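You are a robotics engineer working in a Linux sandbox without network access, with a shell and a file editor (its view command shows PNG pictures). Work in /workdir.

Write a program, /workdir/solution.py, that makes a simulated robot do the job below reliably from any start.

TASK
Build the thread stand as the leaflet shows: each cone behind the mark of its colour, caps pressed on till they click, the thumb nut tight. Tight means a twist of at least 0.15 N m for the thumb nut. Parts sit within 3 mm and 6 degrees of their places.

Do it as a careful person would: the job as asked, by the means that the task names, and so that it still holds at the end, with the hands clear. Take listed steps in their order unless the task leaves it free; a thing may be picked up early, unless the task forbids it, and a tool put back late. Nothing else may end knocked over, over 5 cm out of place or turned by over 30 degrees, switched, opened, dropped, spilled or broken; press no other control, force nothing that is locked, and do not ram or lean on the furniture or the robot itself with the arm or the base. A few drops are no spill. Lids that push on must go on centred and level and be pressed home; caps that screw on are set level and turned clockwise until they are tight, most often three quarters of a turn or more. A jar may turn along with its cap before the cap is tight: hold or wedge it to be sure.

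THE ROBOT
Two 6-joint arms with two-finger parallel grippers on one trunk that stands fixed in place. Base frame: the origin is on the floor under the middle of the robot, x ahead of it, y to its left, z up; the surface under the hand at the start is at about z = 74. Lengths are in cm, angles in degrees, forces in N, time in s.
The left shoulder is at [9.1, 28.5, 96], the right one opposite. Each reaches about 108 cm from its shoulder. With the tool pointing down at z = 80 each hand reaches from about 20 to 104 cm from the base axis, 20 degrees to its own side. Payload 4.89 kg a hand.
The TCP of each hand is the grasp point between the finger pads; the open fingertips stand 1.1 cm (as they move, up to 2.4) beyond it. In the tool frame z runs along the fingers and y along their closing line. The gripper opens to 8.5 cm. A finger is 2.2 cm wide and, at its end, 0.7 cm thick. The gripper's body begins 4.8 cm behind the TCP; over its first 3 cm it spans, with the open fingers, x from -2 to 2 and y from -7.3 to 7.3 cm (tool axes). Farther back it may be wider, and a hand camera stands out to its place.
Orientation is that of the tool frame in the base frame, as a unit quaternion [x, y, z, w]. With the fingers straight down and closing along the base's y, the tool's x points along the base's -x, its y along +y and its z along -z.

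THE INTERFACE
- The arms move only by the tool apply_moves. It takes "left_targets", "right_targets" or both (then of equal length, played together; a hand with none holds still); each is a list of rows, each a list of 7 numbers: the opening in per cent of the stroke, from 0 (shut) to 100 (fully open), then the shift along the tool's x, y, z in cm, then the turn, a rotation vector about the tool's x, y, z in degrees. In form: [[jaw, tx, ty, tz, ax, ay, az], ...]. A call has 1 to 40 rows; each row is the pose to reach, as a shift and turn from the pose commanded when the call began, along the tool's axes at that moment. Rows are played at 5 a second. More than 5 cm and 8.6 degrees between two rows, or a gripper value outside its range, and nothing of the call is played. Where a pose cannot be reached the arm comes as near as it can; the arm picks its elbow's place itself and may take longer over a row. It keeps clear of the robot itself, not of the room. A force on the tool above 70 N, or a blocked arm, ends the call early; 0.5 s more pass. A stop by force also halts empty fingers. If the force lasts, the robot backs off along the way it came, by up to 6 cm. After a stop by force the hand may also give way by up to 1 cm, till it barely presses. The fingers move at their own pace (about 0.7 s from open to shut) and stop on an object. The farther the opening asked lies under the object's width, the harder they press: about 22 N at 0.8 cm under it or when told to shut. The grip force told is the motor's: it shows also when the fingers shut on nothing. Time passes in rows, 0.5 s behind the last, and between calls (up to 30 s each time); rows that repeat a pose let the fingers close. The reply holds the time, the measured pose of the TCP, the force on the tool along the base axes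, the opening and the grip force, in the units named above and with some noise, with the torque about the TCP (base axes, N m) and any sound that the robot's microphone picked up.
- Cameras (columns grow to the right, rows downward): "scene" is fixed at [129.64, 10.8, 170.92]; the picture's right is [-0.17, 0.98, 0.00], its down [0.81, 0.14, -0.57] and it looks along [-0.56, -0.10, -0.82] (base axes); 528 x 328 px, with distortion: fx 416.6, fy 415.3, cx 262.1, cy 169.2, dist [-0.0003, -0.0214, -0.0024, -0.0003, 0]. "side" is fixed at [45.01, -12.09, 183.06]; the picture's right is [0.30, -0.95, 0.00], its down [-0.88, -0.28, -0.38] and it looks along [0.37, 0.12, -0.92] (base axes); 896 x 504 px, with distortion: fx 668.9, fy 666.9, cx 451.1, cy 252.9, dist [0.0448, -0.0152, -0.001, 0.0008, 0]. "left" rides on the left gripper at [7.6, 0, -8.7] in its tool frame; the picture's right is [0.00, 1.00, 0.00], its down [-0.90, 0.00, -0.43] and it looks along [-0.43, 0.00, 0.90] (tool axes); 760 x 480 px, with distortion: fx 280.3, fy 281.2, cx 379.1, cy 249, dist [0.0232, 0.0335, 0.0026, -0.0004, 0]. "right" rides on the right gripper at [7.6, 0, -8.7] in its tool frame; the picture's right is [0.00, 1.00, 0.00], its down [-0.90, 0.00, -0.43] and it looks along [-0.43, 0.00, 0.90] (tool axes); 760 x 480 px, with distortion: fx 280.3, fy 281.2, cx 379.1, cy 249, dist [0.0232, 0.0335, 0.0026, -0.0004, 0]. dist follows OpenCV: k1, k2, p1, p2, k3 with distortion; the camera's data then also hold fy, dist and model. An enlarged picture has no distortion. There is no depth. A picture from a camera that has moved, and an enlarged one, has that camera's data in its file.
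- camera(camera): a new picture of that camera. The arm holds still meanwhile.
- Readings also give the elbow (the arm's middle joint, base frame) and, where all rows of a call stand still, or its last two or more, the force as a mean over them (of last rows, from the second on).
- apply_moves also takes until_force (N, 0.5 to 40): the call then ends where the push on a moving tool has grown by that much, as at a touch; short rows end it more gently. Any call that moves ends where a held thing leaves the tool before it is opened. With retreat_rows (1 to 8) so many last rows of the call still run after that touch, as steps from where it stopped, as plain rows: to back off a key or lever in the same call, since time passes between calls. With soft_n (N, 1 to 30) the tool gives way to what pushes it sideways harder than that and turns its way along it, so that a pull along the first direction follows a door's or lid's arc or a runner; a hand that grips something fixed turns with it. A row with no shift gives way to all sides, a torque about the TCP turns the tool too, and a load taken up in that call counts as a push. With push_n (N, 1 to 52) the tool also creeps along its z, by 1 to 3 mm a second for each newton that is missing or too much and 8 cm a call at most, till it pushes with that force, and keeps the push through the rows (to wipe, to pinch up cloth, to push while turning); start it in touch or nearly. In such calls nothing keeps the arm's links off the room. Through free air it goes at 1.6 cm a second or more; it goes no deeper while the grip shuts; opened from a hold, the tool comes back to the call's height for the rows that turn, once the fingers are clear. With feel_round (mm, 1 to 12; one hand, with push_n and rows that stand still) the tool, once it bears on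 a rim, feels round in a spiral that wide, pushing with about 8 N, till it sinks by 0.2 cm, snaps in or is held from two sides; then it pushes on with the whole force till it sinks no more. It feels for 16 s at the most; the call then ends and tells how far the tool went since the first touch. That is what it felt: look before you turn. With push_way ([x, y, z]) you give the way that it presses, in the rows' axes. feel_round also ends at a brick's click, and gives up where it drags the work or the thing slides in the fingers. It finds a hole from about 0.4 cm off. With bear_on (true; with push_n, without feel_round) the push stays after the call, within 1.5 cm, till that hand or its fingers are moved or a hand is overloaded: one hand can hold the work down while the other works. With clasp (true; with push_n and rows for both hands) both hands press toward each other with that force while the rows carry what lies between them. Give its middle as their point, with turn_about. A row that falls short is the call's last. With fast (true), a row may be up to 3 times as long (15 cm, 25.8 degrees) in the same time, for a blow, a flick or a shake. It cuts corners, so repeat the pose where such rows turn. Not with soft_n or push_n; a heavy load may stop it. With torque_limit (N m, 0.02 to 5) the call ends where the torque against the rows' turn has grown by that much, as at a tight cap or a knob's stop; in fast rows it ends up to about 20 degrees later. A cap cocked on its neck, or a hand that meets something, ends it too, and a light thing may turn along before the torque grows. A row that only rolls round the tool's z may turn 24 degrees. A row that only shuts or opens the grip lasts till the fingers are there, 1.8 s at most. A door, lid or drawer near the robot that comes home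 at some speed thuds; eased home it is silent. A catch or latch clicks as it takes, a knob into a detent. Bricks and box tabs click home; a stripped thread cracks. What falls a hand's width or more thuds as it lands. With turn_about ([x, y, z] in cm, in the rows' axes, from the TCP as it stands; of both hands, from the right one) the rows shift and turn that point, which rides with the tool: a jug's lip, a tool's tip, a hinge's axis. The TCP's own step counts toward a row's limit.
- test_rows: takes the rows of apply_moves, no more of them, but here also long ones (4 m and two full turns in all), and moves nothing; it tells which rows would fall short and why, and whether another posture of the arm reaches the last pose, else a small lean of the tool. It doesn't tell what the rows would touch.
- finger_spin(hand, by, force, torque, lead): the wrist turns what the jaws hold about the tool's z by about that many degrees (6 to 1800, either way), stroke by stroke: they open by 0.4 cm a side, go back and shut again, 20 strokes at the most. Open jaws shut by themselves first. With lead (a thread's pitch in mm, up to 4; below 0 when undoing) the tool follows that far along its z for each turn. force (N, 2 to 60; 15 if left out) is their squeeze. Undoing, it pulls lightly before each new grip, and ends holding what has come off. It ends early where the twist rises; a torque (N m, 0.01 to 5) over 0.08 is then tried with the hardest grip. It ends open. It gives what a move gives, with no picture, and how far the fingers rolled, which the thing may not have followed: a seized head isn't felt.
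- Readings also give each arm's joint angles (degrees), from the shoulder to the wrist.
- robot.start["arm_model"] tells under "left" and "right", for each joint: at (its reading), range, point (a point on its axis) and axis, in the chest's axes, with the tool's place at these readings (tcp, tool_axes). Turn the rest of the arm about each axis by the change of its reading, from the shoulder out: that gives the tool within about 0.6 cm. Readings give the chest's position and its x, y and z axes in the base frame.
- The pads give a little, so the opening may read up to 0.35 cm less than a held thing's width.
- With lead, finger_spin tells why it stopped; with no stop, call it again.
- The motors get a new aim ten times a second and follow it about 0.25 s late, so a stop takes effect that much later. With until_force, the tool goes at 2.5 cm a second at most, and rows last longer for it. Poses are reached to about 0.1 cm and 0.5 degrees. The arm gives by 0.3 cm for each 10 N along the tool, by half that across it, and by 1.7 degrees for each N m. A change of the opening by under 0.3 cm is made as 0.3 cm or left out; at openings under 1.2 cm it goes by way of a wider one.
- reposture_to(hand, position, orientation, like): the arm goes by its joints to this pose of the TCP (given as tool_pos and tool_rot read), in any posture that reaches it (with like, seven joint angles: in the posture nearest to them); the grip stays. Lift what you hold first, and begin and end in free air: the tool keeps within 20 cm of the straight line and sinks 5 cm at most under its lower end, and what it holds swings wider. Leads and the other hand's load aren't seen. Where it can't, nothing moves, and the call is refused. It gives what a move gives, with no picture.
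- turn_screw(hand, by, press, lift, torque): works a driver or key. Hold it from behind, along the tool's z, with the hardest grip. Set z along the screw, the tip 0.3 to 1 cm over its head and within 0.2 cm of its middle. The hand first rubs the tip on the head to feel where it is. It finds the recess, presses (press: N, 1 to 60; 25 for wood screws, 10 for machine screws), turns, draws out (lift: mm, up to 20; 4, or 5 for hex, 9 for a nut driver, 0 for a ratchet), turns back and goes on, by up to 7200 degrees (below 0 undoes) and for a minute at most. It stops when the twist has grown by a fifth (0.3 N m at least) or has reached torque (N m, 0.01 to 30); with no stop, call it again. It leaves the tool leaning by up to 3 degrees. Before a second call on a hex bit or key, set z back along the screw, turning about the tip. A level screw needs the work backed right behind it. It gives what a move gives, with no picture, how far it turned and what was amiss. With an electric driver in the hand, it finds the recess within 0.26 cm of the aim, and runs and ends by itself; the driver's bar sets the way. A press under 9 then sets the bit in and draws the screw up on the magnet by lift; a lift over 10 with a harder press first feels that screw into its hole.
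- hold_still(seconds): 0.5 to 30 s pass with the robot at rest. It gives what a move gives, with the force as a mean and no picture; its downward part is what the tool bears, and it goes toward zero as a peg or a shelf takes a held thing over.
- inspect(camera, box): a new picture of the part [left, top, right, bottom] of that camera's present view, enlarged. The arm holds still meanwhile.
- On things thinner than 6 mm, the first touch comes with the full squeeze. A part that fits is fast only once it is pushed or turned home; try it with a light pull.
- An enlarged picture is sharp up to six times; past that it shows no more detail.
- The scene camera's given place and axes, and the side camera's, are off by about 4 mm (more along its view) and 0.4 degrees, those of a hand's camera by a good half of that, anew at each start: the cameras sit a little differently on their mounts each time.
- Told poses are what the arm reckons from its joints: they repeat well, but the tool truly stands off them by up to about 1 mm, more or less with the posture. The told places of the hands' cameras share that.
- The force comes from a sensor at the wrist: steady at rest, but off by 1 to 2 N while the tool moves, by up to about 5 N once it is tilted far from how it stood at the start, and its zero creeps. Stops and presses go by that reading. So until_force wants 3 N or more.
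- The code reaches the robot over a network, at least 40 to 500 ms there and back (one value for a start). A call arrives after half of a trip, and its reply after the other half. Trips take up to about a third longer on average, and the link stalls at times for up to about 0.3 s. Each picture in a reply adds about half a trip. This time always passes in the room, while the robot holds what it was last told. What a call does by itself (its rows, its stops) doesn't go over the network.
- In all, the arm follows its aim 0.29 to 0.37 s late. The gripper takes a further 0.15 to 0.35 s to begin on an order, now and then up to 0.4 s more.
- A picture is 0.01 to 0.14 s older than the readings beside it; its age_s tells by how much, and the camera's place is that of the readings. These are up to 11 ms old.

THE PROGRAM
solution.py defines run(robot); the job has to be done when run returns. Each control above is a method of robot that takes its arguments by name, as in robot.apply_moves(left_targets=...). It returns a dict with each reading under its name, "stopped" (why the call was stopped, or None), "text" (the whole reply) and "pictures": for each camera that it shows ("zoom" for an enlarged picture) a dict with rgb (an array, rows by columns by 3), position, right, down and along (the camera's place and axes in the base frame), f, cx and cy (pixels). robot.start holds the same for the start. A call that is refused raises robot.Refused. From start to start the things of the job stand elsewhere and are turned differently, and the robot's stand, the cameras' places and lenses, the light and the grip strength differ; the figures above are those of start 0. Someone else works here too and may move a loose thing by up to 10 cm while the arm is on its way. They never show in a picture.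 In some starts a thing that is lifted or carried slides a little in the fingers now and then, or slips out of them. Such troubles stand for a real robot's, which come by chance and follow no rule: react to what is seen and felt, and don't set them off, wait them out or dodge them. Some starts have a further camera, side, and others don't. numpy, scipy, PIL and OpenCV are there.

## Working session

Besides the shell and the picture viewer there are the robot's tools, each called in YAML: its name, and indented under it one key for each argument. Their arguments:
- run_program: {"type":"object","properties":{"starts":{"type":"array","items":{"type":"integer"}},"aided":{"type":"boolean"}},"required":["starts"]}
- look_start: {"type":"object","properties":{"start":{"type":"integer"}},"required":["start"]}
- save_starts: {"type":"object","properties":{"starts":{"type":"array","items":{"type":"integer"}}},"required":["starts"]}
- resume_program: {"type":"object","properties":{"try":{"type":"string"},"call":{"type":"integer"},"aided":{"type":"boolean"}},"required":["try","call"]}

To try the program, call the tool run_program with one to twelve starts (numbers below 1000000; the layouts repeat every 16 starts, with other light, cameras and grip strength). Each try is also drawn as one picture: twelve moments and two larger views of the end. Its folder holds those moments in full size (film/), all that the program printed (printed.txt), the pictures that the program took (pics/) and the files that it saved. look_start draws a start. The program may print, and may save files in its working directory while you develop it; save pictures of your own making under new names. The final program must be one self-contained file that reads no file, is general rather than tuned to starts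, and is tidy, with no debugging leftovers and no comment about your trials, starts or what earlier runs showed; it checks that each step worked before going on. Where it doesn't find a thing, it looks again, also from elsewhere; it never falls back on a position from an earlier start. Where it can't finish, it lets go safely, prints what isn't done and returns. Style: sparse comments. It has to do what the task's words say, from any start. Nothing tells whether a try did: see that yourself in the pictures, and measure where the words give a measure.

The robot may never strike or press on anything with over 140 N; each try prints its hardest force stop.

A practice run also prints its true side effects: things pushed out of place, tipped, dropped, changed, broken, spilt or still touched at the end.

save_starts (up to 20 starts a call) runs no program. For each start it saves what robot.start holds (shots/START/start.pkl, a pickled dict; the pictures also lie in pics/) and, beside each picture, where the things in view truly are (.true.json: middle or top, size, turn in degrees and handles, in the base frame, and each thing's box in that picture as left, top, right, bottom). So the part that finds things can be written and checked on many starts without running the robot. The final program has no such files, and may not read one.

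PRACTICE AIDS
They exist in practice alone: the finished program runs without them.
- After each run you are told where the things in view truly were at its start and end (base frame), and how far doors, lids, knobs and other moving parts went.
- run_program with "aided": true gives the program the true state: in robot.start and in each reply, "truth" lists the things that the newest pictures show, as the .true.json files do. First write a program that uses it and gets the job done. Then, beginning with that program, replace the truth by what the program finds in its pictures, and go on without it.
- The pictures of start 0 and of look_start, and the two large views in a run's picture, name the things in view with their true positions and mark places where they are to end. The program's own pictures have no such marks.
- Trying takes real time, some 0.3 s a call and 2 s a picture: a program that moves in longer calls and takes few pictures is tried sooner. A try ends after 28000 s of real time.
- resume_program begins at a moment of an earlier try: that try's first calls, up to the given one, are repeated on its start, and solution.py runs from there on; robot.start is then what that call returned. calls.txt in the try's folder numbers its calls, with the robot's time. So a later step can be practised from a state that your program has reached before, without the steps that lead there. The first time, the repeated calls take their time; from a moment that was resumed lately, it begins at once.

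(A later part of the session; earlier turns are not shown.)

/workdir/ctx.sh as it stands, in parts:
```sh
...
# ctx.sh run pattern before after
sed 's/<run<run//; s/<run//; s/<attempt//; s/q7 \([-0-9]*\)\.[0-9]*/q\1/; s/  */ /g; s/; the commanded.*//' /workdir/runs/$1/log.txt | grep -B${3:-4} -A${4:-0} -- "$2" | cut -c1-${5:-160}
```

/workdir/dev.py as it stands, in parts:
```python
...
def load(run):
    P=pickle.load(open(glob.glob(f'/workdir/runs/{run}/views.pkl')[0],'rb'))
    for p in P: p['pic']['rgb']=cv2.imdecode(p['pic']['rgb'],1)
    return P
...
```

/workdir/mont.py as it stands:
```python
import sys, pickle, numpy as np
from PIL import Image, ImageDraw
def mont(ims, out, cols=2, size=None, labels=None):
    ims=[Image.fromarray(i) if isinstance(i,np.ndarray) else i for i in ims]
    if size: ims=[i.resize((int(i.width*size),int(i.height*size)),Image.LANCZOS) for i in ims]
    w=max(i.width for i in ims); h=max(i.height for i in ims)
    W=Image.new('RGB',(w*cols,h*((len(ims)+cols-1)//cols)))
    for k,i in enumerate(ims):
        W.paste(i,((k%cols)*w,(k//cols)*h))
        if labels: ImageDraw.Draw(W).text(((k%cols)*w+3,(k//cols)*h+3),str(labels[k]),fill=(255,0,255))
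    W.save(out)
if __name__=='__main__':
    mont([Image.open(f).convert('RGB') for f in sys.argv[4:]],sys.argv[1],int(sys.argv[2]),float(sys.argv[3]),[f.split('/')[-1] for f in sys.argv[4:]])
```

run_program:
  starts: [300,301,302,303,304,305,306,307,308,309,310,311]

```text
start 300: the program ran to its end; ended at 1247 s after 602 calls; force stops 0; side effects: none; picture: runs/030_start300/film.png
truly, at the start (base frame, cm): thread stand base middle [92.8, -5.6, 79.1], turned -89.0 degrees; cone cup middle [75.1, 18.5, 75.1], turned -93.0 degrees; cone holder middle [75.5, 26.4, 75.9], turned -93.0 degrees; yellow overlocker cone middle [94.2, -32.8, 77.9], turned -85.0 degrees; cone cup middle [85.1, 25.9, 75.1], turned -93.0 degrees; cone holder middle [84.7, 18.0, 75.9], turned -93.0 degrees; red overlocker cone middle [94.3, 17.6, 77.9], turned -93.0 degrees; cone cup middle [75.1, -34.4, 75.1], turned -85.0 degrees; cone holder middle [84.6, -33.6, 75.9], turned -85.0 degrees; green overlocker cone middle [95.5, -48.5, 77.9], turned -85.0 degrees; cone cup middle [85.3, -41.5, 75.1], turned -85.0 degrees; cone holder middle [75.7, -42.3, 75.9], turned -85.0 degrees; blue overlocker cone middle [95.0, 33.4, 77.9], turned -93.0 degrees; square mast middle [71.9, -7.9, 75.0], turned 41.0 degrees; thread guide middle [77.5, -7.8, 75.1], turned 93.0 degrees; cone cap middle [85.5, 33.8, 75.4], turned -93.0 degrees
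truly, at the end (base frame, cm): thread stand base middle [92.8, -5.6, 79.1], turned -89.0 degrees; cone cup middle [91.1, -1.7, 76.2], turned -93.0 degrees; cone holder middle [90.9, 6.2, 77.4], turned -105.0 degrees; yellow overlocker cone middle [90.9, 6.1, 79.4], turned -62.0 degrees; cone cup middle [91.0, 6.1, 76.2], turned -101.0 degrees; cone holder middle [91.1, -1.6, 77.4], turned -111.0 degrees; red overlocker cone middle [91.1, -1.6, 79.4], turned -105.0 degrees; cone cup middle [91.2, -9.5, 76.2], turned -65.0 degrees; cone holder middle [91.2, -9.5, 77.4], turned -73.0 degrees; green overlocker cone middle [91.2, -9.4, 79.4], turned -57.0 degrees; cone cup middle [91.3, -17.3, 76.2], turned -44.0 degrees; cone holder middle [91.3, -17.3, 77.4], turned -72.0 degrees; blue overlocker cone middle [91.3, -17.2, 79.4], turned -123.0 degrees; square mast middle [96.9, -5.4, 85.3], turned 1.0 degrees; thread guide middle [93.6, -5.3, 93.1], turned -91.0 degrees; cone cap middle [91.0, 6.1, 83.9], turned -111.0 degrees
Trying again: the guide is no longer in its place.
The thread stand is built.

start 301: the program ran to its end; ended at 1255 s after 639 calls; force stops 0; side effects: none; picture: runs/030_start301/film.png
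truly, at the start (base frame, cm): thread stand base middle [87.5, 4.0, 79.1], turned -90.0 degrees; cone cup middle [68.8, 28.9, 75.1], turned -91.0 degrees; cone holder middle [69.0, 36.8, 75.9], turned -91.0 degrees; yellow overlocker cone middle [89.3, -23.1, 77.9], turned -94.0 degrees; cone cup middle [78.6, 36.6, 75.1], turned -91.0 degrees; cone holder middle [78.4, 28.7, 75.9], turned -91.0 degrees; red overlocker cone middle [88.0, 28.5, 77.9], turned -91.0 degrees; cone cup middle [70.2, -21.7, 75.1], turned -94.0 degrees; cone holder middle [79.7, -22.4, 75.9], turned -94.0 degrees; green overlocker cone middle [88.1, -38.9, 77.9], turned -94.0 degrees; cone cup middle [79.2, -30.3, 75.1], turned -94.0 degrees; cone holder middle [69.6, -29.6, 75.9], turned -94.0 degrees; blue overlocker cone middle [88.4, 44.3, 77.9], turned -91.0 degrees; square mast middle [67.0, 1.7, 75.0], turned 38.0 degrees; thread guide middle [72.6, 1.5, 75.1], turned 89.0 degrees; cone cap middle [78.8, 44.5, 75.4], turned -91.0 degrees
truly, at the end (base frame, cm): thread stand base middle [87.5, 4.0, 79.1], turned -90.0 degrees; cone cup middle [85.8, 7.9, 76.2], turned -96.0 degrees; cone holder middle [85.8, 15.7, 77.4], turned -106.0 degrees; yellow overlocker cone middle [85.9, 15.7, 79.4], turned -70.0 degrees; cone cup middle [85.8, 15.7, 76.2], turned -103.0 degrees; cone holder middle [85.8, 7.9, 77.4], turned -107.0 degrees; red overlocker cone middle [85.9, 7.9, 79.4], turned -107.0 degrees; cone cup middle [85.9, 0.1, 76.2], turned -83.0 degrees; cone holder middle [85.8, 0.1, 77.4], turned -79.0 degrees; green overlocker cone middle [85.9, 0.1, 79.4], turned -70.0 degrees; cone cup middle [85.9, -7.7, 76.2], turned -77.0 degrees; cone holder middle [85.9, -7.7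, 77.4], turned -19.0 degrees; blue overlocker cone middle [85.9, -7.7, 79.4], turned -122.0 degrees; square mast middle [91.6, 4.0, 85.3], turned 0.0 degrees; thread guide middle [88.2, 4.0, 93.1], turned -92.0 degrees; cone cap middle [85.8, 15.7, 83.9], turned -113.0 degrees
Trying again: the right arm was stopped: stopped in row 5 (right hand): the held thing left the tool; the commanded pose is now the measured one.
Trying again: the left arm was stopped: stopped in row 8 (left hand): the held thing left the tool; the commanded pose is now the measured one.
The thread stand is built.

start 302: the program ran to its end; ended at 1477 s after 612 calls; force stops 0; side effects: none; picture: runs/030_start302/film.png
truly, at the start (base frame, cm): thread stand base middle [89.0, -6.0, 79.1], turned -90.0 degrees; cone cup middle [69.9, 20.9, 75.1], turned -95.0 degrees; cone holder middle [70.6, 28.8, 75.9], turned -95.0 degrees; yellow overlocker cone middle [87.9, -30.3, 77.9], turned -86.0 degrees; cone cup middle [80.1, 28.0, 75.1], turned -95.0 degrees; cone holder middle [79.4, 20.1, 75.9], turned -95.0 degrees; red overlocker cone middle [89.0, 19.3, 77.9], turned -95.0 degrees; cone cup middle [68.7, -31.7, 75.1], turned -86.0 degrees; cone holder middle [78.3, -31.0, 75.9], turned -86.0 degrees; green overlocker cone middle [89.1, -46.0, 77.9], turned -86.0 degrees; cone cup middle [78.9, -38.9, 75.1], turned -86.0 degrees; cone holder middle [69.3, -39.6, 75.9], turned -86.0 degrees; blue overlocker cone middle [90.4, 35.0, 77.9], turned -95.0 degrees; square mast middle [66.6, -5.5, 75.0], turned 44.0 degrees; thread guide middle [72.3, -5.2, 75.1], turned 95.0 degrees; cone cap middle [80.8, 35.9, 75.4], turned -95.0 degrees
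truly, at the end (base frame, cm): thread stand base middle [89.0, -6.0, 79.1], turned -90.0 degrees; cone cup middle [87.3, -9.9, 76.2], turned -127.0 degrees; cone holder middle [87.3, 5.7, 77.4], turned -107.0 degrees; yellow overlocker cone middle [87.4, 5.7, 79.4], turned -62.0 degrees; cone cup middle [87.4, 5.7, 76.2], turned -105.0 degrees; cone holder middle [87.4, -2.1, 77.4], turned -107.0 degrees; red overlocker cone middle [87.4, -2.1, 79.4], turned -107.0 degrees; cone cup middle [87.4, -2.2, 76.2], turned -64.0 degrees; cone holder middle [87.3, -9.9, 77.4], turned -71.0 degrees; green overlocker cone middle [87.4, -9.9, 79.4], turned -58.0 degrees; cone cup middle [87.3, -17.8, 76.2], turned -43.0 degrees; cone holder middle [87.3, -17.8, 77.4], turned 159.0 degrees; blue overlocker cone middle [87.4, -17.8, 79.4], turned -130.0 degrees; square mast middle [93.1, -6.1, 85.3], turned 0.0 degrees; thread guide middle [89.8, -6.0, 93.1], turned -92.0 degrees; cone cap middle [87.3, 5.7, 83.9], turned -113.0 degrees
Trying again: the right arm was stopped: stopped in row 6 (right hand): the held thing left the tool; the commanded pose is now the measured one.
The thread stand is built.

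start 303: the program ran to its end; ended at 1101 s after 545 calls; force stops 0; side effects: none; picture: runs/030_start303/film.png
truly, at the start (base frame, cm): thread stand base middle [87.8, -1.1, 79.1], turned -91.0 degrees; cone cup middle [69.9, 25.2, 75.1], turned -89.0 degrees; cone holder middle [69.8, 33.1, 75.9], turned -89.0 degrees; yellow overlocker cone middle [89.7, -23.8, 77.9], turned -86.0 degrees; cone cup middle [79.4, 33.2, 75.1], turned -89.0 degrees; cone holder middle [79.5, 25.3, 75.9], turned -89.0 degrees; red overlocker cone middle [89.1, 25.5, 77.9], turned -89.0 degrees; cone cup middle [70.6, -25.0, 75.1], turned -86.0 degrees; cone holder middle [80.2, -24.4, 75.9], turned -86.0 degrees; green overlocker cone middle [90.8, -39.5, 77.9], turned -86.0 degrees; cone cup middle [80.7, -32.3, 75.1], turned -86.0 degrees; cone holder middle [71.1, -32.9, 75.9], turned -86.0 degrees; blue overlocker cone middle [88.9, 41.3, 77.9], turned -89.0 degrees; square mast middle [65.8, 1.2, 75.0], turned 41.0 degrees; thread guide middle [71.4, 1.3, 75.1], turned 93.0 degrees; cone cap middle [79.3, 41.1, 75.4], turned -89.0 degrees
truly, at the end (base frame, cm): thread stand base middle [87.8, -1.1, 79.1], turned -91.0 degrees; cone cup middle [86.2, 2.9, 76.2], turned -94.0 degrees; cone holder middle [86.3, 10.7, 77.4], turned -104.0 degrees; yellow overlocker cone middle [86.3, 10.7, 79.4], turned -63.0 degrees; cone cup middle [86.4, 10.7, 76.2], turned -97.0 degrees; cone holder middle [86.2, 2.9, 77.4], turned -106.0 degrees; red overlocker cone middle [86.2, 2.8, 79.4], turned -101.0 degrees; cone cup middle [86.1, -4.9, 76.2], turned -74.0 degrees; cone holder middle [86.1, -5.0, 77.4], turned -74.0 degrees; green overlocker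 cone middle [86.1, -5.0, 79.4], turned -66.0 degrees; cone cup middle [86.0, -12.8, 76.2], turned -75.0 degrees; cone holder middle [86.0, -12.7, 77.4], turned -74.0 degrees; blue overlocker cone middle [86.0, -12.7, 79.4], turned -125.0 degrees; square mast middle [92.0, -1.1, 85.3], turned 0.0 degrees; thread guide middle [88.7, -1.0, 93.1], turned -92.0 degrees; cone cap middle [86.3, 10.6, 83.9], turned -109.0 degrees
The thread stand is built.

start 304: the program ran to its end; ended at 1256 s after 630 calls; force stops 0; side effects: none; picture: runs/030_start304/film.png
truly, at the start (base frame, cm): thread stand base middle [90.4, -6.1, 79.1], turned -91.0 degrees; cone cup middle [71.2, 19.0, 75.1], turned -82.0 degrees; cone holder middle [70.2, 26.8, 75.9], turned -82.0 degrees; yellow overlocker cone middle [89.3, -32.5, 77.9], turned -93.0 degrees; cone cup middle [79.7, 28.0, 75.1], turned -82.0 degrees; cone holder middle [80.7, 20.2, 75.9], turned -82.0 degrees; red overlocker cone middle [90.2, 21.5, 77.9], turned -82.0 degrees; cone cup middle [70.1, -31.4, 75.1], turned -93.0 degrees; cone holder middle [79.7, -32.0, 75.9], turned -93.0 degrees; green overlocker cone middle [88.3, -48.3, 77.9], turned -93.0 degrees; cone cup middle [79.2, -39.8, 75.1], turned -93.0 degrees; cone holder middle [69.6, -39.3, 75.9], turned -93.0 degrees; blue overlocker cone middle [88.2, 37.1, 77.9], turned -82.0 degrees; square mast middle [66.0, -7.1, 75.0], turned 44.0 degrees; thread guide middle [71.7, -6.8, 75.1], turned 95.0 degrees; cone cap middle [78.6, 35.9, 75.4], turned -82.0 degrees
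truly, at the end (base frame, cm): thread stand base middle [90.4, -6.1, 79.1], turned -91.0 degrees; cone cup middle [88.7, -2.2, 76.2], turned -78.0 degrees; cone holder middle [88.6, -2.2, 77.4], turned -99.0 degrees; yellow overlocker cone middle [88.7, 5.7, 79.4], turned -69.0 degrees; cone cup middle [88.8, 5.7, 76.2], turned -94.0 degrees; cone holder middle [88.7, 5.6, 77.4], turned -90.0 degrees; red overlocker cone middle [88.6, -2.2, 79.4], turned -95.0 degrees; cone cup middle [88.6, -10.0, 76.2], turned -77.0 degrees; cone holder middle [88.6, -10.0, 77.4], turned -81.0 degrees; green overlocker cone middle [88.6, -10.0, 79.4], turned -65.0 degrees; cone cup middle [88.6, -17.8, 76.2], turned -78.0 degrees; cone holder middle [88.5, -17.8, 77.4], turned -78.0 degrees; blue overlocker cone middle [88.5, -17.7, 79.4], turned -119.0 degrees; square mast middle [94.5, -6.1, 85.3], turned 0.0 degrees; thread guide middle [91.1, -6.0, 93.1], turned -92.0 degrees; cone cap middle [88.8, 5.6, 83.9], turned -103.0 degrees
The thread stand is built.

start 305: the program ran to its end; ended at 1146 s after 469 calls; force stops 0; side effects: none; picture: runs/030_start305/film.png
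truly, at the start (base frame, cm): thread stand base middle [87.8, -5.4, 79.1], turned -91.0 degrees; cone cup middle [71.4, 16.6, 75.1], turned -90.0 degrees; cone holder middle [71.4, 24.5, 75.9], turned -90.0 degrees; yellow overlocker cone middle [88.9, -29.2, 77.9], turned -92.0 degrees; cone cup middle [81.0, 24.5, 75.1], turned -90.0 degrees; cone holder middle [81.0, 16.6, 75.9], turned -90.0 degrees; red overlocker cone middle [90.6, 16.6, 77.9], turned -90.0 degrees; cone cup middle [69.7, -28.6, 75.1], turned -92.0 degrees; cone holder middle [79.3, -28.9, 75.9], turned -92.0 degrees; green overlocker cone middle [88.4, -45.0, 77.9], turned -92.0 degrees; cone cup middle [79.1, -36.8, 75.1], turned -92.0 degrees; cone holder middle [69.5, -36.5, 75.9], turned -92.0 degrees; blue overlocker cone middle [90.6, 32.4, 77.9], turned -90.0 degrees; square mast middle [67.9, -5.9, 75.0], turned 38.0 degrees; thread guide middle [73.5, -6.0, 75.1], turned 90.0 degrees; cone cap middle [81.0, 32.4, 75.4], turned -90.0 degrees
truly, at the end (base frame, cm): thread stand base middle [87.8, -5.4, 79.1], turned -91.0 degrees; cone cup middle [86.2, -1.5, 76.2], turned -85.0 degrees; cone holder middle [86.3, 6.3, 77.4], turned -102.0 degrees; yellow overlocker cone middle [86.3, 6.3, 79.4], turned -68.0 degrees; cone cup middle [86.3, 6.2, 76.2], turned -103.0 degrees; cone holder middle [86.2, -1.5, 77.4], turned -98.0 degrees; red overlocker cone middle [86.2, -1.4, 79.4], turned -106.0 degrees; cone cup middle [86.1, -9.3, 76.2], turned -80.0 degrees; cone holder middle [86.1, -9.3, 77.4], turned -75.0 degrees; green overlocker cone middle [86.1, -9.2, 79.4], turned -68.0 degrees; cone cup middle [86.0, -17.1, 76.2], turned -79.0 degrees; cone holder middle [86.0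, -17.1, 77.4], turned -79.0 degrees; blue overlocker cone middle [86.0, -17.0, 79.4], turned -118.0 degrees; square mast middle [68.0, -2.8, 75.0], turned -14.0 degrees; thread guide middle [73.6, -6.2, 75.1], turned 90.0 degrees; cone cap middle [86.3, 6.3, 83.9], turned -108.0 degrees
Trying again: the mast sticks in its socket.
Trying again: the mast could not be gripped.
Trying again: the mast could not be gripped.
Trying again: the mast could not be gripped.
Trying again: the mast could not be gripped.
Trying again: the mast could not be gripped.
Stopped: six attempts failed. Not done: the mast, the thread guide, the thumb nut, tightening the thumb nut.

start 306: the program ran to its end; ended at 1333 s after 633 calls; force stops 0; side effects: none; picture: runs/030_start306/film.png
truly, at the start (base frame, cm): thread stand base middle [87.8, -16.2, 79.1], turned -89.0 degrees; cone cup middle [70.0, 7.9, 75.1], turned -87.0 degrees; cone holder middle [69.6, 15.8, 75.9], turned -87.0 degrees; yellow overlocker cone middle [89.8, -42.3, 77.9], turned -99.0 degrees; cone cup middle [79.2, 16.3, 75.1], turned -87.0 degrees; cone holder middle [79.6, 8.4, 75.9], turned -87.0 degrees; red overlocker cone middle [89.2, 8.9, 77.9], turned -87.0 degrees; cone cup middle [70.8, -39.3, 75.1], turned -99.0 degrees; cone holder middle [80.3, -40.8, 75.9], turned -99.0 degrees; green overlocker cone middle [87.3, -57.9, 77.9], turned -99.0 degrees; cone cup middle [79.1, -48.6, 75.1], turned -99.0 degrees; cone holder middle [69.6, -47.1, 75.9], turned -99.0 degrees; blue overlocker cone middle [88.4, 24.6, 77.9], turned -87.0 degrees; square mast middle [66.8, -15.5, 75.0], turned 41.0 degrees; thread guide middle [72.5, -15.5, 75.1], turned 92.0 degrees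; cone cap middle [78.8, 24.2, 75.4], turned -87.0 degrees
truly, at the end (base frame, cm): thread stand base middle [87.9, -16.2, 79.1], turned -89.0 degrees; cone cup middle [86.1, -12.4, 76.2], turned -75.0 degrees; cone holder middle [86.0, -4.6, 77.4], turned -100.0 degrees; yellow overlocker cone middle [85.9, -4.5, 79.4], turned -75.0 degrees; cone cup middle [86.0, -4.6, 76.2], turned -99.0 degrees; cone holder middle [86.1, -12.4, 77.4], turned -102.0 degrees; red overlocker cone middle [86.1, -12.4, 79.4], turned -87.0 degrees; cone cup middle [86.3, -20.1, 76.2], turned -83.0 degrees; cone holder middle [86.3, -20.1, 77.4], turned -83.0 degrees; green overlocker cone middle [86.3, -20.2, 79.4], turned -67.0 degrees; cone cup middle [86.4, -28.0, 76.2], turned -83.0 degrees; cone holder middle [86.4, -27.9, 77.4], turned -79.0 degrees; blue overlocker cone middle [86.5, -27.9, 79.4], turned -123.0 degrees; square mast middle [92.0, -16.2, 85.3], turned 1.0 degrees; thread guide middle [88.6, -16.2, 93.0], turned -89.0 degrees; cone cap middle [85.9, -4.6, 83.9], turned -109.0 degrees
Trying again: the right arm did not get to its place.
Trying again: the right arm did not get to its place.
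Trying again: the right arm did not get to its place.
Trying again: the right arm did not get to its place.
Trying again: the right arm did not get to its place.
Trying again: the right arm did not get to its place.
Stopped: six attempts failed. Not done: the thumb nut, tightening the thumb nut.

start 307: the program ran to its end; ended at 1208 s after 628 calls; force stops 0; side effects: none; picture: runs/030_start307/film.png
truly, at the start (base frame, cm): thread stand base middle [92.8, -11.7, 79.1], turned -93.0 degrees; cone cup middle [74.5, 15.5, 75.1], turned -92.0 degrees; cone holder middle [74.8, 23.4, 75.9], turned -92.0 degrees; yellow overlocker cone middle [95.5, -36.9, 77.9], turned -88.0 degrees; cone cup middle [84.4, 23.1, 75.1], turned -92.0 degrees; cone holder middle [84.1, 15.2, 75.9], turned -92.0 degrees; red overlocker cone middle [93.7, 15.0, 77.9], turned -92.0 degrees; cone cup middle [76.3, -37.5, 75.1], turned -88.0 degrees; cone holder middle [85.9, -37.2, 75.9], turned -88.0 degrees; green overlocker cone middle [95.9, -52.7, 77.9], turned -88.0 degrees; cone cup middle [86.1, -45.1, 75.1], turned -88.0 degrees; cone holder middle [76.5, -45.4, 75.9], turned -88.0 degrees; blue overlocker cone middle [94.2, 30.8, 77.9], turned -92.0 degrees; square mast middle [71.1, -13.4, 75.0], turned 37.0 degrees; thread guide middle [76.7, -13.7, 75.1], turned 89.0 degrees; cone cap middle [84.6, 31.0, 75.4], turned -92.0 degrees
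truly, at the end (base frame, cm): thread stand base middle [92.9, -11.7, 79.1], turned -93.0 degrees; cone cup middle [91.4, -7.7, 76.2], turned -103.0 degrees; cone holder middle [91.8, 0.1, 77.4], turned -110.0 degrees; yellow overlocker cone middle [91.8, 0.1, 79.4], turned -64.0 degrees; cone cup middle [91.8, 0.1, 76.2], turned -106.0 degrees; cone holder middle [91.4, -7.7, 77.4], turned -109.0 degrees; red overlocker cone middle [91.5, -7.7, 79.4], turned -103.0 degrees; cone cup middle [91.0, -15.5, 76.2], turned -74.0 degrees; cone holder middle [91.0, -15.5, 77.4], turned -77.0 degrees; green overlocker cone middle [91.0, -15.5, 79.4], turned -60.0 degrees; cone cup middle [90.7, -23.3, 76.2], turned -45.0 degrees; cone holder middle [90.6, -23.3, 77.4], turned -76.0 degrees; blue overlocker cone middle [90.6, -23.2, 79.4], turned -131.0 degrees; square mast middle [97.0, -11.9, 85.3], turned -3.0 degrees; thread guide middle [93.6, -11.6, 93.1], turned -94.0 degrees; cone cap middle [91.7, 0.1, 83.9], turned -112.0 degrees
Trying again: no nut could be found and stood up.
The thread stand is built.

start 308: the program ran to its end; ended at 1306 s after 628 calls; force stops 0; side effects: none; picture: runs/030_start308/film.png
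truly, at the start (base frame, cm): thread stand base middle [89.1, -0.6, 79.1], turned -94.0 degrees; cone cup middle [69.9, 26.8, 75.1], turned -97.0 degrees; cone holder middle [70.8, 34.6, 75.9], turned -97.0 degrees; yellow overlocker cone middle [88.4, -27.5, 77.9], turned -94.0 degrees; cone cup middle [80.3, 33.5, 75.1], turned -97.0 degrees; cone holder middle [79.4, 25.7, 75.9], turned -97.0 degrees; red overlocker cone middle [89.0, 24.6, 77.9], turned -97.0 degrees; cone cup middle [69.3, -26.1, 75.1], turned -94.0 degrees; cone holder middle [78.9, -26.8, 75.9], turned -94.0 degrees; green overlocker cone middle [87.3, -43.3, 77.9], turned -94.0 degrees; cone cup middle [78.3, -34.7, 75.1], turned -94.0 degrees; cone holder middle [68.7, -34.0, 75.9], turned -94.0 degrees; blue overlocker cone middle [90.8, 40.3, 77.9], turned -97.0 degrees; square mast middle [67.0, -0.7, 75.0], turned 42.0 degrees; thread guide middle [72.7, -0.5, 75.1], turned 94.0 degrees; cone cap middle [81.2, 41.4, 75.4], turned -97.0 degrees
truly, at the end (base frame, cm): thread stand base middle [89.1, -0.6, 79.1], turned -94.0 degrees; cone cup middle [88.3, 11.2, 76.2], turned -108.0 degrees; cone holder middle [88.3, 11.2, 77.4], turned -107.0 degrees; yellow overlocker cone middle [88.4, 11.2, 79.4], turned -74.0 degrees; cone cup middle [87.7, 3.4, 76.2], turned -140.0 degrees; cone holder middle [87.6, 3.4, 77.4], turned -108.0 degrees; red overlocker cone middle [87.6, 3.3, 79.4], turned -108.0 degrees; cone cup middle [87.1, -4.4, 76.2], turned -81.0 degrees; cone holder middle [87.1, -4.4, 77.4], turned -80.0 degrees; green overlocker cone middle [87.0, -4.3, 79.4], turned -78.0 degrees; cone cup middle [86.5, -12.2, 76.2], turned -81.0 degrees; cone holder middle [86.5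, -12.1, 77.4], turned -78.0 degrees; blue overlocker cone middle [86.5, -12.1, 79.4], turned -133.0 degrees; square mast middle [93.2, -1.0, 85.3], turned -94.0 degrees; thread guide middle [89.8, -0.7, 93.1], turned -96.0 degrees; cone cap middle [88.3, 11.2, 83.9], turned -110.0 degrees
Trying again: the right arm was stopped: stopped in row 5 (right hand): the held thing left the tool; the commanded pose is now the measured one.
The thread stand is built.

start 309: the program ran to its end; ended at 1160 s after 590 calls; force stops 0; side effects: none; picture: runs/030_start309/film.png
truly, at the start (base frame, cm): thread stand base middle [89.3, -1.4, 79.1], turned -85.0 degrees; cone cup middle [68.8, 26.3, 75.1], turned -98.0 degrees; cone holder middle [69.9, 34.1, 75.9], turned -98.0 degrees; yellow overlocker cone middle [89.1, -25.6, 77.9], turned -92.0 degrees; cone cup middle [79.4, 32.7, 75.1], turned -98.0 degrees; cone holder middle [78.3, 24.9, 75.9], turned -98.0 degrees; red overlocker cone middle [87.8, 23.5, 77.9], turned -98.0 degrees; cone cup middle [69.9, -24.8, 75.1], turned -92.0 degrees; cone holder middle [79.5, -25.2, 75.9], turned -92.0 degrees; green overlocker cone middle [88.5, -41.3, 77.9], turned -92.0 degrees; cone cup middle [79.2, -33.1, 75.1], turned -92.0 degrees; cone holder middle [69.6, -32.7, 75.9], turned -92.0 degrees; blue overlocker cone middle [90.1, 39.1, 77.9], turned -98.0 degrees; square mast middle [67.6, 0.4, 75.0], turned 38.0 degrees; thread guide middle [73.3, 0.1, 75.1], turned 89.0 degrees; cone cap middle [80.6, 40.5, 75.4], turned -98.0 degrees
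truly, at the end (base frame, cm): thread stand base middle [89.3, -1.4, 79.1], turned -85.0 degrees; cone cup middle [86.6, 10.1, 76.2], turned -106.0 degrees; cone holder middle [86.6, 10.1, 77.4], turned -107.0 degrees; yellow overlocker cone middle [86.6, 10.1, 79.4], turned -73.0 degrees; cone cup middle [87.3, 2.3, 76.2], turned -134.0 degrees; cone holder middle [87.3, 2.4, 77.4], turned -114.0 degrees; red overlocker cone middle [87.3, 2.3, 79.4], turned -106.0 degrees; cone cup middle [88.0, -5.5, 76.2], turned -76.0 degrees; cone holder middle [88.0, -5.4, 77.4], turned -76.0 degrees; green overlocker cone middle [88.0, -5.4, 79.4], turned -64.0 degrees; cone cup middle [88.7, -13.2, 76.2], turned -80.0 degrees; cone holder middle [88.7, -13.2, 77.4], turned -78.0 degrees; blue overlocker cone middle [88.7, -13.2, 79.4], turned -126.0 degrees; square mast middle [93.4, -1.0, 85.3], turned 5.0 degrees; thread guide middle [90.0, -1.3, 93.1], turned -86.0 degrees; cone cap middle [86.6, 10.1, 83.9], turned -118.0 degrees
The thread stand is built.

start 310: the program ran to its end; ended at 1245 s after 545 calls; force stops 0; side effects: none; picture: runs/030_start310/film.png
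truly, at the start (base frame, cm): thread stand base middle [87.6, -6.4, 79.1], turned -91.0 degrees; cone cup middle [69.2, 20.6, 75.1], turned -94.0 degrees; cone holder middle [69.8, 28.5, 75.9], turned -94.0 degrees; yellow overlocker cone middle [88.9, -29.7, 77.9], turned -94.0 degrees; cone cup middle [79.4, 27.8, 75.1], turned -94.0 degrees; cone holder middle [78.8, 19.9, 75.9], turned -94.0 degrees; red overlocker cone middle [88.4, 19.1, 77.9], turned -94.0 degrees; cone cup middle [69.8, -28.5, 75.1], turned -94.0 degrees; cone holder middle [79.3, -29.1, 75.9], turned -94.0 degrees; green overlocker cone middle [87.9, -45.5, 77.9], turned -94.0 degrees; cone cup middle [78.8, -37.0, 75.1], turned -94.0 degrees; cone holder middle [69.3, -36.4, 75.9], turned -94.0 degrees; blue overlocker cone middle [89.6, 34.9, 77.9], turned -94.0 degrees; square mast middle [65.9, -4.3, 75.0], turned 34.0 degrees; thread guide middle [71.5, -5.0, 75.1], turned 85.0 degrees; cone cap middle [80.0, 35.6, 75.4], turned -94.0 degrees
truly, at the end (base frame, cm): thread stand base middle [87.6, -6.4, 79.1], turned -91.0 degrees; cone cup middle [86.0, -2.5, 76.2], turned -95.0 degrees; cone holder middle [86.1, 5.3, 77.4], turned -107.0 degrees; yellow overlocker cone middle [86.1, 5.3, 79.4], turned -69.0 degrees; cone cup middle [86.1, 5.3, 76.2], turned -104.0 degrees; cone holder middle [86.0, -2.5, 77.4], turned -110.0 degrees; red overlocker cone middle [86.0, -2.6, 79.4], turned -107.0 degrees; cone cup middle [85.8, -10.3, 76.2], turned -81.0 degrees; cone holder middle [85.9, -10.3, 77.4], turned -77.0 degrees; green overlocker cone middle [85.9, -10.3, 79.4], turned -66.0 degrees; cone cup middle [85.7, -18.1, 76.2], turned -82.0 degrees; cone holder middle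 [85.7, -18.1, 77.4], turned -82.0 degrees; blue overlocker cone middle [85.7, -18.1, 79.4], turned -130.0 degrees; square mast middle [91.7, -6.5, 85.3], turned -1.0 degrees; thread guide middle [88.3, -6.4, 93.1], turned -92.0 degrees; cone cap middle [86.1, 5.3, 83.9], turned -114.0 degrees
The thread stand is built.

start 311: the program ran to its end; ended at 1098 s after 548 calls; force stops 0; side effects: none; picture: runs/030_start311/film.png
truly, at the start (base frame, cm): thread stand base middle [90.0, -11.5, 79.1], turned -90.0 degrees; cone cup middle [68.5, 13.2, 75.1], turned -87.0 degrees; cone holder middle [68.1, 21.1, 75.9], turned -87.0 degrees; yellow overlocker cone middle [87.6, -35.2, 77.9], turned -87.0 degrees; cone cup middle [77.7, 21.6, 75.1], turned -87.0 degrees; cone holder middle [78.1, 13.7, 75.9], turned -87.0 degrees; red overlocker cone middle [87.7, 14.2, 77.9], turned -87.0 degrees; cone cup middle [68.5, -36.2, 75.1], turned -87.0 degrees; cone holder middle [78.0, -35.7, 75.9], turned -87.0 degrees; green overlocker cone middle [88.5, -51.0, 77.9], turned -87.0 degrees; cone cup middle [78.5, -43.6, 75.1], turned -87.0 degrees; cone holder middle [68.9, -44.1, 75.9], turned -87.0 degrees; blue overlocker cone middle [86.9, 29.9, 77.9], turned -87.0 degrees; square mast middle [65.9, -11.8, 75.0], turned 44.0 degrees; thread guide middle [71.5, -11.4, 75.1], turned 95.0 degrees; cone cap middle [77.3, 29.5, 75.4], turned -87.0 degrees
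truly, at the end (base frame, cm): thread stand base middle [90.0, -11.5, 79.1], turned -90.0 degrees; cone cup middle [88.4, -7.6, 76.2], turned -79.0 degrees; cone holder middle [88.3, 0.2, 77.4], turned -106.0 degrees; yellow overlocker cone middle [88.3, 0.2, 79.4], turned -64.0 degrees; cone cup middle [88.3, 0.2, 76.2], turned -99.0 degrees; cone holder middle [88.3, -7.6, 77.4], turned -99.0 degrees; red overlocker cone middle [88.3, -7.6, 79.4], turned -91.0 degrees; cone cup middle [88.4, -15.4, 76.2], turned -71.0 degrees; cone holder middle [88.4, -15.4, 77.4], turned -71.0 degrees; green overlocker cone middle [88.4, -15.4, 79.4], turned -54.0 degrees; cone cup middle [88.5, -23.2, 76.2], turned -44.0 degrees; cone holder middle [88.4, -23.2, 77.4], turned -73.0 degrees; blue overlocker cone middle [88.4, -23.1, 79.4], turned -127.0 degrees; square mast middle [94.2, -11.4, 85.3], turned 2.0 degrees; thread guide middle [90.9, -11.4, 93.2], turned -90.0 degrees; cone cap middle [88.3, 0.2, 83.9], turned -108.0 degrees
The thread stand is built.
```

```bash
cd /workdir; awk '/===== the mast/{f=1} f' runs/030_start305/log.txt | sed 's/<run<run//; s/<run//; s/<attempt//; s/q7 \([-0-9]*\)\.[0-9]*/q\1/; s/  */ /g; s/; the commanded.*//' | head -75 | cut -c1-170
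```

```text
===== the mast
 . 736.40 r move<overlook<locate [63.23 -6.05 96.77] [10.1 15. ] g 8.52 F [-0.1 0.5 0.2] T -0.03 q-168
 PIC 69 right overlook
locate mast [68. 4.07 75. ] 269.80 0.82531387
 . 744.10 r move<pick_lying<fit_mast [63.29 -6.06 96.76] [-153.5 32.7] g 2.08 F [1.2 1.3 1.4] T 0.05 q-4
 . 749.10 r move<pick_lying<fit_mast [67.99 -9.64 85.05] [90.1 44.9] g 2.08 F [-0.2 1.1 -0.7] T -0.05 q92
 . 752.10 r probe<pick_lying<fit_mast [67.99 -9.63 81.04] [90.1 44.9] g 2.08 F [-0.5 1.2 -0.6] T -0.08 q92
 PIC 70 right pick_lying
take [67.95 3.99 75.06] 269.78 0.83
 . 754.20 r move<settle<pick_lying [67.86 -9.82 79.14] [90.1 44.9] g 2.08 F [-0.2 1.6 -1.1] T -0.05 q92
 . 755.60 r move<settle<pick_lying [67.9 -9.68 79.04] [90.1 44.9] g 2.08 F [-0.1 1.3 -1.3] T -0.05 q92
 . 757.70 r probe<pick_lying<fit_mast [67.95 -9.76 77.12] [90.1 44.9] g 2.08 F [ 0. 1.4 -0.9] T -0.05 q92
 . 759.50 r grip<take<pick_lying [67.95 -9.76 77.13] [90.1 44.9] g 1.20 F [ 0. 1.5 -1. ] T -0.05 q92
 . 761.50 r move<pick_lying<fit_mast [67.95 -9.76 80.09] [90. 44.8] g 1.20 F [-0.7 1.3 -2.2] T -0.13 q92
 . 764.10 r move<convey<fit_mast [67.87 -9.79 99.62] [90. 44.8] g 1.20 F [-0.4 1.5 -2.3] T -0.10 q92
 . 768.50 r move<convey<fit_mast [ 72.25 -5.18 101.37] [179.1 -45. ] g 1.20 F [-1.1 -0.5 -1.3] T 0.01 q18
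 . 771.00 r move<carry<fit_mast [ 90.2 -5.46 100.43] [179.1 -45. ] g 1.20 F [-1.2 -0.2 -1.3] T -0.03 q14
 . 774.60 r sight_socket<enter<fit_mast [90.16 -5.42 94.71] [179.2 -45.2] g 1.20 F [-0.9 -0.2 -1.5] T 0.00 q14
 PIC 71 right sight_socket
held mast [-0. 0.05 -0.78 -0.03 -2.99 -0. ] [-0. 0.05 -0.78 -0.03 -2.99 -0. ] 0.15 0.69
 PIC 72 right sight_socket
held mast [-0. 0.02 -0. 0.04 0.2 -0. ] [-0. 0.02 -0. 0.04 0.2 -0. ] 0.00 0.31
socket [92.17 -5.4 78.5 ] 0.53739226
 . 777.80 r move<settle<enter [90.22 -5.45 93.74] [179.2 -42.8] g 1.20 F [ 0.5 -0.5 -1.2] T 0.03 q14
 . 779.20 r move<settle<enter [90.12 -5.46 93.74] [179.2 -42.8] g 1.20 F [ 0.7 -0.3 -1.1] T 0.02 q14
 . 780.60 r move<settle<enter [89.99 -5.47 93.69] [179.2 -42.8] g 1.20 F [ 0.7 -0.9 -0.8] T 0.08 q14
 . 782.00 r move<settle<enter [90.08 -5.46 93.63] [179.2 -42.5] g 1.20 F [ 0.2 -0.4 -1.3] T 0.02 q14
 . 783.40 r move<settle<enter [90.09 -5.44 93.73] [179.2 -42.3] g 1.20 F [-0.6 -0.3 -1.9] T -0.01 q14
 . 786.10 r probe<enter<fit_mast [90.11 -5.46 92.31] [179.2 -42.3] g 1.20 F [-0.8 -0.6 0.7] T 0.02 q14
entered 0 [-0.07 0.01 -0.81]
 . 787.50 r probe<lower<fit_mast [90.09 -5.46 92.3 ] [179.2 -42.6] g 1.20 F [-0.7 -0.4 0.2] T 0.01 q14 TOUCH
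seated mast [-0.03 0. 2.19]
 . 789.10 r probe<lower<fit_mast [90.11 -5.45 92.29] [179.1 -42.8] g 1.20 F [ 0.2 -0.1 0.3] T -0.02 q14 TOUCH
seated mast [0.05 0.02 2.19]
 . 790.90 r probe<lower<fit_mast [90.08 -5.44 92.27] [179.1 -43.2] g 1.20 F [-0.2 -0.2 0.3] T -0.01 q14 TOUCH
seated mast [0.11 0.03 2.18]
SETBACK the mast sticks in its socket
 . 793.10 r move<rise<put_back [ 90.17 -5.43 101.17] [179.1 -42.7] g 1.20 F [-1.2 -0.8 -1.5] T 0.03 q14
 . 798.70 r move<put_back<let_go [68.04 -9.86 99.68] [90.2 45. ] g 1.20 F [-0.1 1.2 -2.4] T -0.04 q91
 . 807.70 r probe<put_back<let_go [68.07 -9.81 80.52] [90.1 44.9] g 1.20 F [ 0. 1.2 -1.9] T -0.02 q91
 . 810.50 r probe<put_back<let_go [68.11 -9.85 77.15] [90.2 45.5] g 1.20 F [ 0.6 1.6 -0.2] T -0.01 q91 TOUCH
 . 812.30 r grip<release<put_back [68.1 -9.84 77.15] [90.2 45.5] g 2.08 F [-0. 1.2 -1. ] T -0.05 q91
 . 814.70 r move<rise<release [68.09 -9.84 89.06] [90.2 45.5] g 2.08 F [-0.1 1.1 -2.1] T -0.05 q91
 . 820.10 r move<park<let_go [ 58.33 -36.51 99.5 ] [-105.5 24.2] g 2.08 F [0.9 0. 0.6] T -0.04 q-71
 . 823.10 r move<park<let_go [ 54.15 -48.02 103.98] [-34.7 14.9] g 2.08 F [-0.1 -0.2 0.2] T 0.00 q-167
 . 827.10 r move<overlook<locate_stand [79.02 -6.08 98.88] [ 0.5 14.9] g 8.52 F [-0.2 -0.2 0.2] T -0.01 q-163
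 PIC 73 right overlook
 . 831.00 r move<overlook<scan [ 72.29 -36.4 102.25] [-22.6 14.9] g 8.52 F [-0.2 -0.5 0.1] T 0.02 q-163
 PIC 74 right overlook
 . 834.30 r move<park<call [ 53.97 -47.94 104.04] [-35.2 15. ] g 8.52 F [ 0. -0.4 0.2] T 0.02 q-166
 . 837.10 l move<overlook<scan [ 72.93 26.43 102.19] [14.4 14.8] g 8.47 F [-0.1 -0.3 0.1] T 0.03 q-162
 PIC 75 left overlook
 . 840.90 l move<park<call [ 53.98 48.02 103.96] [34.7 15.3] g 8.47 F [ 0.6 -0.8 0.2] T 0.05 q-167
 . 844.30 r move<overlook<locate [63.2 -6.01 96.65] [10.1 15. ] g 8.52 F [-0.3 -0.7 0.4] T 0.01 q-168
 PIC 76 right overlook
locate mast [68.08 7.12 75. ] 270.07 0.8385476
lay back left [12. 0. -0.45] 0.00 30
 . 853.50 r move<park<call [ 53.93 -48.01 103.86] [-35.2 14.6] g 8.52 F [-0.8 0.1 0.7] T 0.02 q-166
 . 859.00 l move<pick_lying<tidy [ 54.06 48.08 103.98] [-160.3 25.8] g 2.11 F [ 0.8 -0.2 -0.1] T -0.05 q-2
 . 865.10 l move<pick_lying<tidy [68.23 -4.58 85.28] [-89.8 30.1] g 2.11 F [ 0.8 -1.3 0.5] T -0.04 q110
 . 868.10 l probe<pick_lying<tidy [68.13 -4.64 81.17] [-89.8 30.1] g 2.11 F [ 1.1 -1.7 1.1] T -0.06 q111
 PIC 77 left pick_lying
take [68.05 7.12 75.01] 270.18 0.86
 . 870.40 l move<settle<pick_lying [68.11 -4.54 79.22] [-89.8 30.1] g 2.11 F [ 0.2 -1.2 0.9] T 0.01 q111
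 . 871.80 l move<settle<pick_lying [68.08 -4.7 79.24] [-89.7 30. ] g 2.11 F [ 0.6 -0.5 0.4] T -0.02 q111
 . 873.20 l move<settle<pick_lying [68.13 -4.57 79.14] [-89.8 30.2] g 2.11 F [ 0.5 -1.1 1. ] T -0.01 q111
 . 874.90 l probe<pick_lying<tidy [68.04 -4.62 78.33] [-89.7 30. ] g 2.11 F [ 0.7 -1.6 1.2] T -0.01 q111 TOUCH
SETBACK the mast could not be gripped
 . 876.70 l grip<let_go [68.05 -4.62 78.34] [-89.8 30.1] g 3.31 F [ 0.5 -1.5 1.1] T 0.00 q111
 . 879.10 l move<rise<park [68.04 -4.61 89.21] [-89.8 30.1] g 3.31 F [ 0.7 -1. 0.5] T -0.03 q111
 . 884.50 l move<park<let_go [58.2 32.24 99.5 ] [105.6 19.4] g 3.31 F [-0.3 0.2 -0.5] T -0.04 q-69
 . 887.60 l move<park<let_go [ 53.97 47.98 103.97] [35. 15.1] g 3.31 F [-0.4 -0.4 -0.5] T 0.00 q-166
 . 891.40 r move<overlook<locate_stand [78.96 -6.07 98.89] [ 0.8 15.1] g 8.52 F [-0.9 -0.3 0.1] T 0.01 q-163
 PIC 78 right overlook
 . 895.20 r move<overlook<scan [ 72.12 -36.3 102.22] [-22.8 15. ] g 8.52 F [-0.1 -0.4 0. ] T 0.01 q-162
```

```bash
cd /workdir && awk '/===== the thumb nut/{f=1} f' runs/030_start306/log.txt | sed 's/<run<run//; s/<run//; s/<attempt//; s/q7 \([-0-9]*\)\.[0-9]*/q\1/; s/  */ /g; s/; the commanded.*//' | head -45 | cut -c1-290
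```

```text
===== the thumb nut
 . 925.80 r move<overlook<scan [54.94 -1.7 99.65] [11.2 15.4] g 8.50 F [ 0.8 0.5 -0.3] T -0.02 q-162
 PIC 102 right overlook
 . 928.40 r move<overlook<scan [ 46.48 -12.12 99.81] [ 4. 14.9] g 8.50 F [ 0.3 0.7 -0.5] T -0.03 q-161
 PIC 103 right overlook
 . 931.00 r move<overlook<scan [ 40.71 -19.25 99.74] [-2.2 14.9] g 8.50 F [ 0.8 -0.1 -0.6] T -0.01 q-161
 PIC 104 right overlook
 . 933.40 r move<overlook<scan [ 36.81 -23.84 99.75] [-9. 15.] g 8.50 F [ 0.8 0.5 -0.2] T -0.03 q-159
 PIC 105 right overlook
 . 935.80 r move<overlook<scan [ 34.26 -27.02 99.79] [-14.4 14.8] g 8.50 F [ 0.5 0.6 -0.5] T -0.04 q-158
 PIC 106 right overlook
 . 938.60 r move<pick<fetch [ 36.66 -30.55 100.09] [-11.7 40.3] g 4.25 F [0.7 0.4 0.4] T -0.10 q-167
 . 941.00 r probe<pick<fetch [ 36.66 -30.59 96.44] [-11.8 40.3] g 4.25 F [-0.1 0.3 0.6] T -0.08 q-167 right hand out of reach, approached as far as the arm can: row 8 (row 8: the arm would meet the robot's body; short by 0.3 cm and 0.0 degrees)
 . 942.30 r probe<pick<fetch [ 36.66 -30.59 96.45] [-11.8 40.3] g 4.25 F [0. 0.1 1.1] T -0.06 q-167 right hand out of reach, approached as far as the arm can: row 1 (row 1: the arm would meet the robot's body; short by 0.5 cm and 0.0 degrees)
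 PIC 107 right pick
 . 944.00 r move<rise<call [ 36.64 -30.55 99.66] [-11.7 40.3] g 4.25 F [0.2 0.2 0.6] T -0.08 q-167
 . 945.80 r move<overlook<scan [ 32.52 -29.09 99.78] [-19.3 14.8] g 8.50 F [ 0.3 0.2 -0.2] T -0.02 q-157
 PIC 108 right overlook
 . 948.10 r move<overlook<scan [ 31.34 -30.44 99.71] [-22.3 14.8] g 8.50 F [ 0.1 1.2 -0.1] T -0.04 q-157
 PIC 109 right overlook
 . 950.90 r move<pick<fetch [ 34.61 -33.4 100.1 ] [-15.9 40.3] g 4.25 F [0.4 0.6 0.5] T -0.13 q-169
 . 952.50 r probe<pick<fetch [ 34.61 -33.41 98.51] [-15.9 40.3] g 4.25 F [0.4 0.4 0.6] T -0.11 q-169 right hand out of reach, approached as far as the arm can: row 4 (row 4: the arm would meet the robot's body; short by 0.4 cm and 0.0 degrees)
 . 953.60 r probe<pick<fetch [ 34.61 -33.41 98.51] [-15.9 40.3] g 4.25 F [0.5 0.2 0.6] T -0.09 q-169 right hand out of reach, approached as far as the arm can: row 1 (row 1: the arm would meet the robot's body; short by 0.5 cm and 0.0 degrees)
 PIC 110 right pick
 . 955.10 r move<rise<call [ 34.54 -33.37 99.57] [-15.9 40.3] g 4.25 F [-0.2 0.1 0.5] T -0.07 q-169
 . 957.00 r move<overlook<scan [ 30.66 -31.44 99.85] [-25.1 15. ] g 8.50 F [ 0.4 0.6 -0.1] T -0.04 q-156
 PIC 111 right overlook
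 . 959.70 r move<overlook<look [ 38.84 -39.54 99.64] [-37.2 14.8] g 8.50 F [-0.4 0.1 -0.1] T -0.01 q-158
 PIC 112 right overlook
seek nut 0.42 [ 35.53 -40.6 75.67] [ 0.54 0.44 -0.72]
 . 971.80 r move<overlook<look [ 24.58 -39.52 99.06] [-39. 25.5] g 8.50 F [-0.1 0.3 0.6] T -0.03 q-175 right hand out of reach, approached as far as the arm can: row 4 (row 4: joint 6 at its end (1 is at the shoulder); short by 1.1 cm and 1.0 degrees)
 . 972.80 r move<overlook<look [ 24.34 -39.4 99.09] [-38.9 25.8] g 8.50 F [-0.4 -0.1 0.2] T 0.00 q-175 right hand out of reach, approached as far as the arm can: row 1 (row 1: joint 6 at its end (1 is at the shoulder); short by 2.2 cm and 2.0 degrees)
SETBACK the right arm did not get to its place
 . 975.50 r move<park<let_go [ 54. -47.99 103.88] [-35.2 14.8] g 8.50 F [-0.5 0.5 0.2] T -0.01 q-166
 . 979.10 r move<overlook<locate_stand [78.77 -6.03 99.71] [ 0.9 14.9] g 8.50 F [ 0.3 0. -0.4] T -0.01 q-163
 PIC 113 right overlook
 . 983.10 r move<overlook<scan [ 74.1 -46.83 102.41] [-31.1 15. ] g 8.50 F [ 0.1 0.5 -0.4] T -0.03 q-163
 PIC 114 right overlook
 . 985.80 r move<park<call [ 54. -47.85 103.93] [-35.2 15.2] g 8.50 F [ 0.3 0.7 -0.2] T -0.03 q-166
 . 988.90 l move<overlook<scan [ 71.39 16.05 102.21] [ 5.2 14.8] g 8.46 F [0.6 0.5 1.3] T 0.01 q-163
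 PIC 115 left overlook
 . 993.10 l move<park<call [ 53.84 47.96 103.98] [35.1 14.9] g 8.46 F [ 0.7 -0.3 1.9] T 0.06 q-166
 . 995.70 r move<overlook<scan [ 30.23 -32.08 99.65] [-26.9 15. ] g 8.50 F [ 0.4 0.3 -0.1] T -0.02 q-155
 PIC 116 right overlook
 . 998.50 r move<pick<fetch [ 33.63 -34.73 100.13] [-20.2 40. ] g 4.21 F [0.3 0.1 0.8] T -0.08 q-167
```

```bash
cd /workdir && cat > q3.py <<'EOF'
from dev import *
P=load('030_start305'); Q=load('030_start306'); R=load('030_start303')
k=[i for i,p in enumerate(R) if p['who']=='sight_socket']
mont([cv2.resize(np.uint8(p['pic']['rgb']),(760,480)) for p in (P[71],P[72],R[k[0]],Q[102])],'o.png',2,None,['305 wide','305 zoom','303 wide','306'])
EOF
python3 q3.py; awk '/===== the thumb nut/{f=1} f' runs/030_start307/log.txt | grep -v '^  \.' | grep -v 'PIC' | head -30 | cut -c1-120
```

```text
===== the thumb nut
seek nut 0.40 [ 40.04 -31.94  75.42] [ 0.98 -0.2   0.03]
near nut 0.00 [ 39.99 -31.92  75.42] [ 0.95 -0.31 -0.  ] 74.03
seek nut 0.28 [ 43.35 -39.65  75.92] [-0.18  0.94 -0.29]
seek nut 0.28 [ 39.86 -16.41  75.79] [-0.63  0.74  0.25]
seek nut 0.15 [64.44  5.35 75.85] [-0.59 -0.79 -0.15]
seek nut 0.35 [63.9  20.71 75.77] [ 0.31  0.93 -0.21]
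seek nut 0.23 [64.85 23.74 75.74] [-0.78 -0.58  0.23]
seek nut 0.18 [64.48 27.09 75.77] [-0.08 -0.99 -0.11]
SETBACK no nut could be found and stood up
held nut [ 0.03 -0.07  0.05  0.01  0.   -0.  ] [ 0.02 -0.06  0.01  0.    0.01 -0.  ] 0.05 0.48
sight [-0.01 -0.06 -0.02] 40.11 0.48 [ 96.84 -11.82  95.2 ] 0.40 0.25
stand 1.04 [-8.8 -6.8  0. ]
entered 0 [ 0.06 -0.01 -0.53]
CHECKPOINT 1 468
===== tightening the thumb nut
twist 0 False 0.02
twist 1 False 0.04
twist 2 False 0.03
twist 3 False 0.05
twist 4 False 0.04
twist 5 False 0.04
twist 6 False 0.02
twist 7 False -0.01
twist 8 False 0.01
twist 9 False 0.03
twist 10 False -0.03
twist 11 False -0.02
twist 12 False 0.03
twist 13 False 0.00
```

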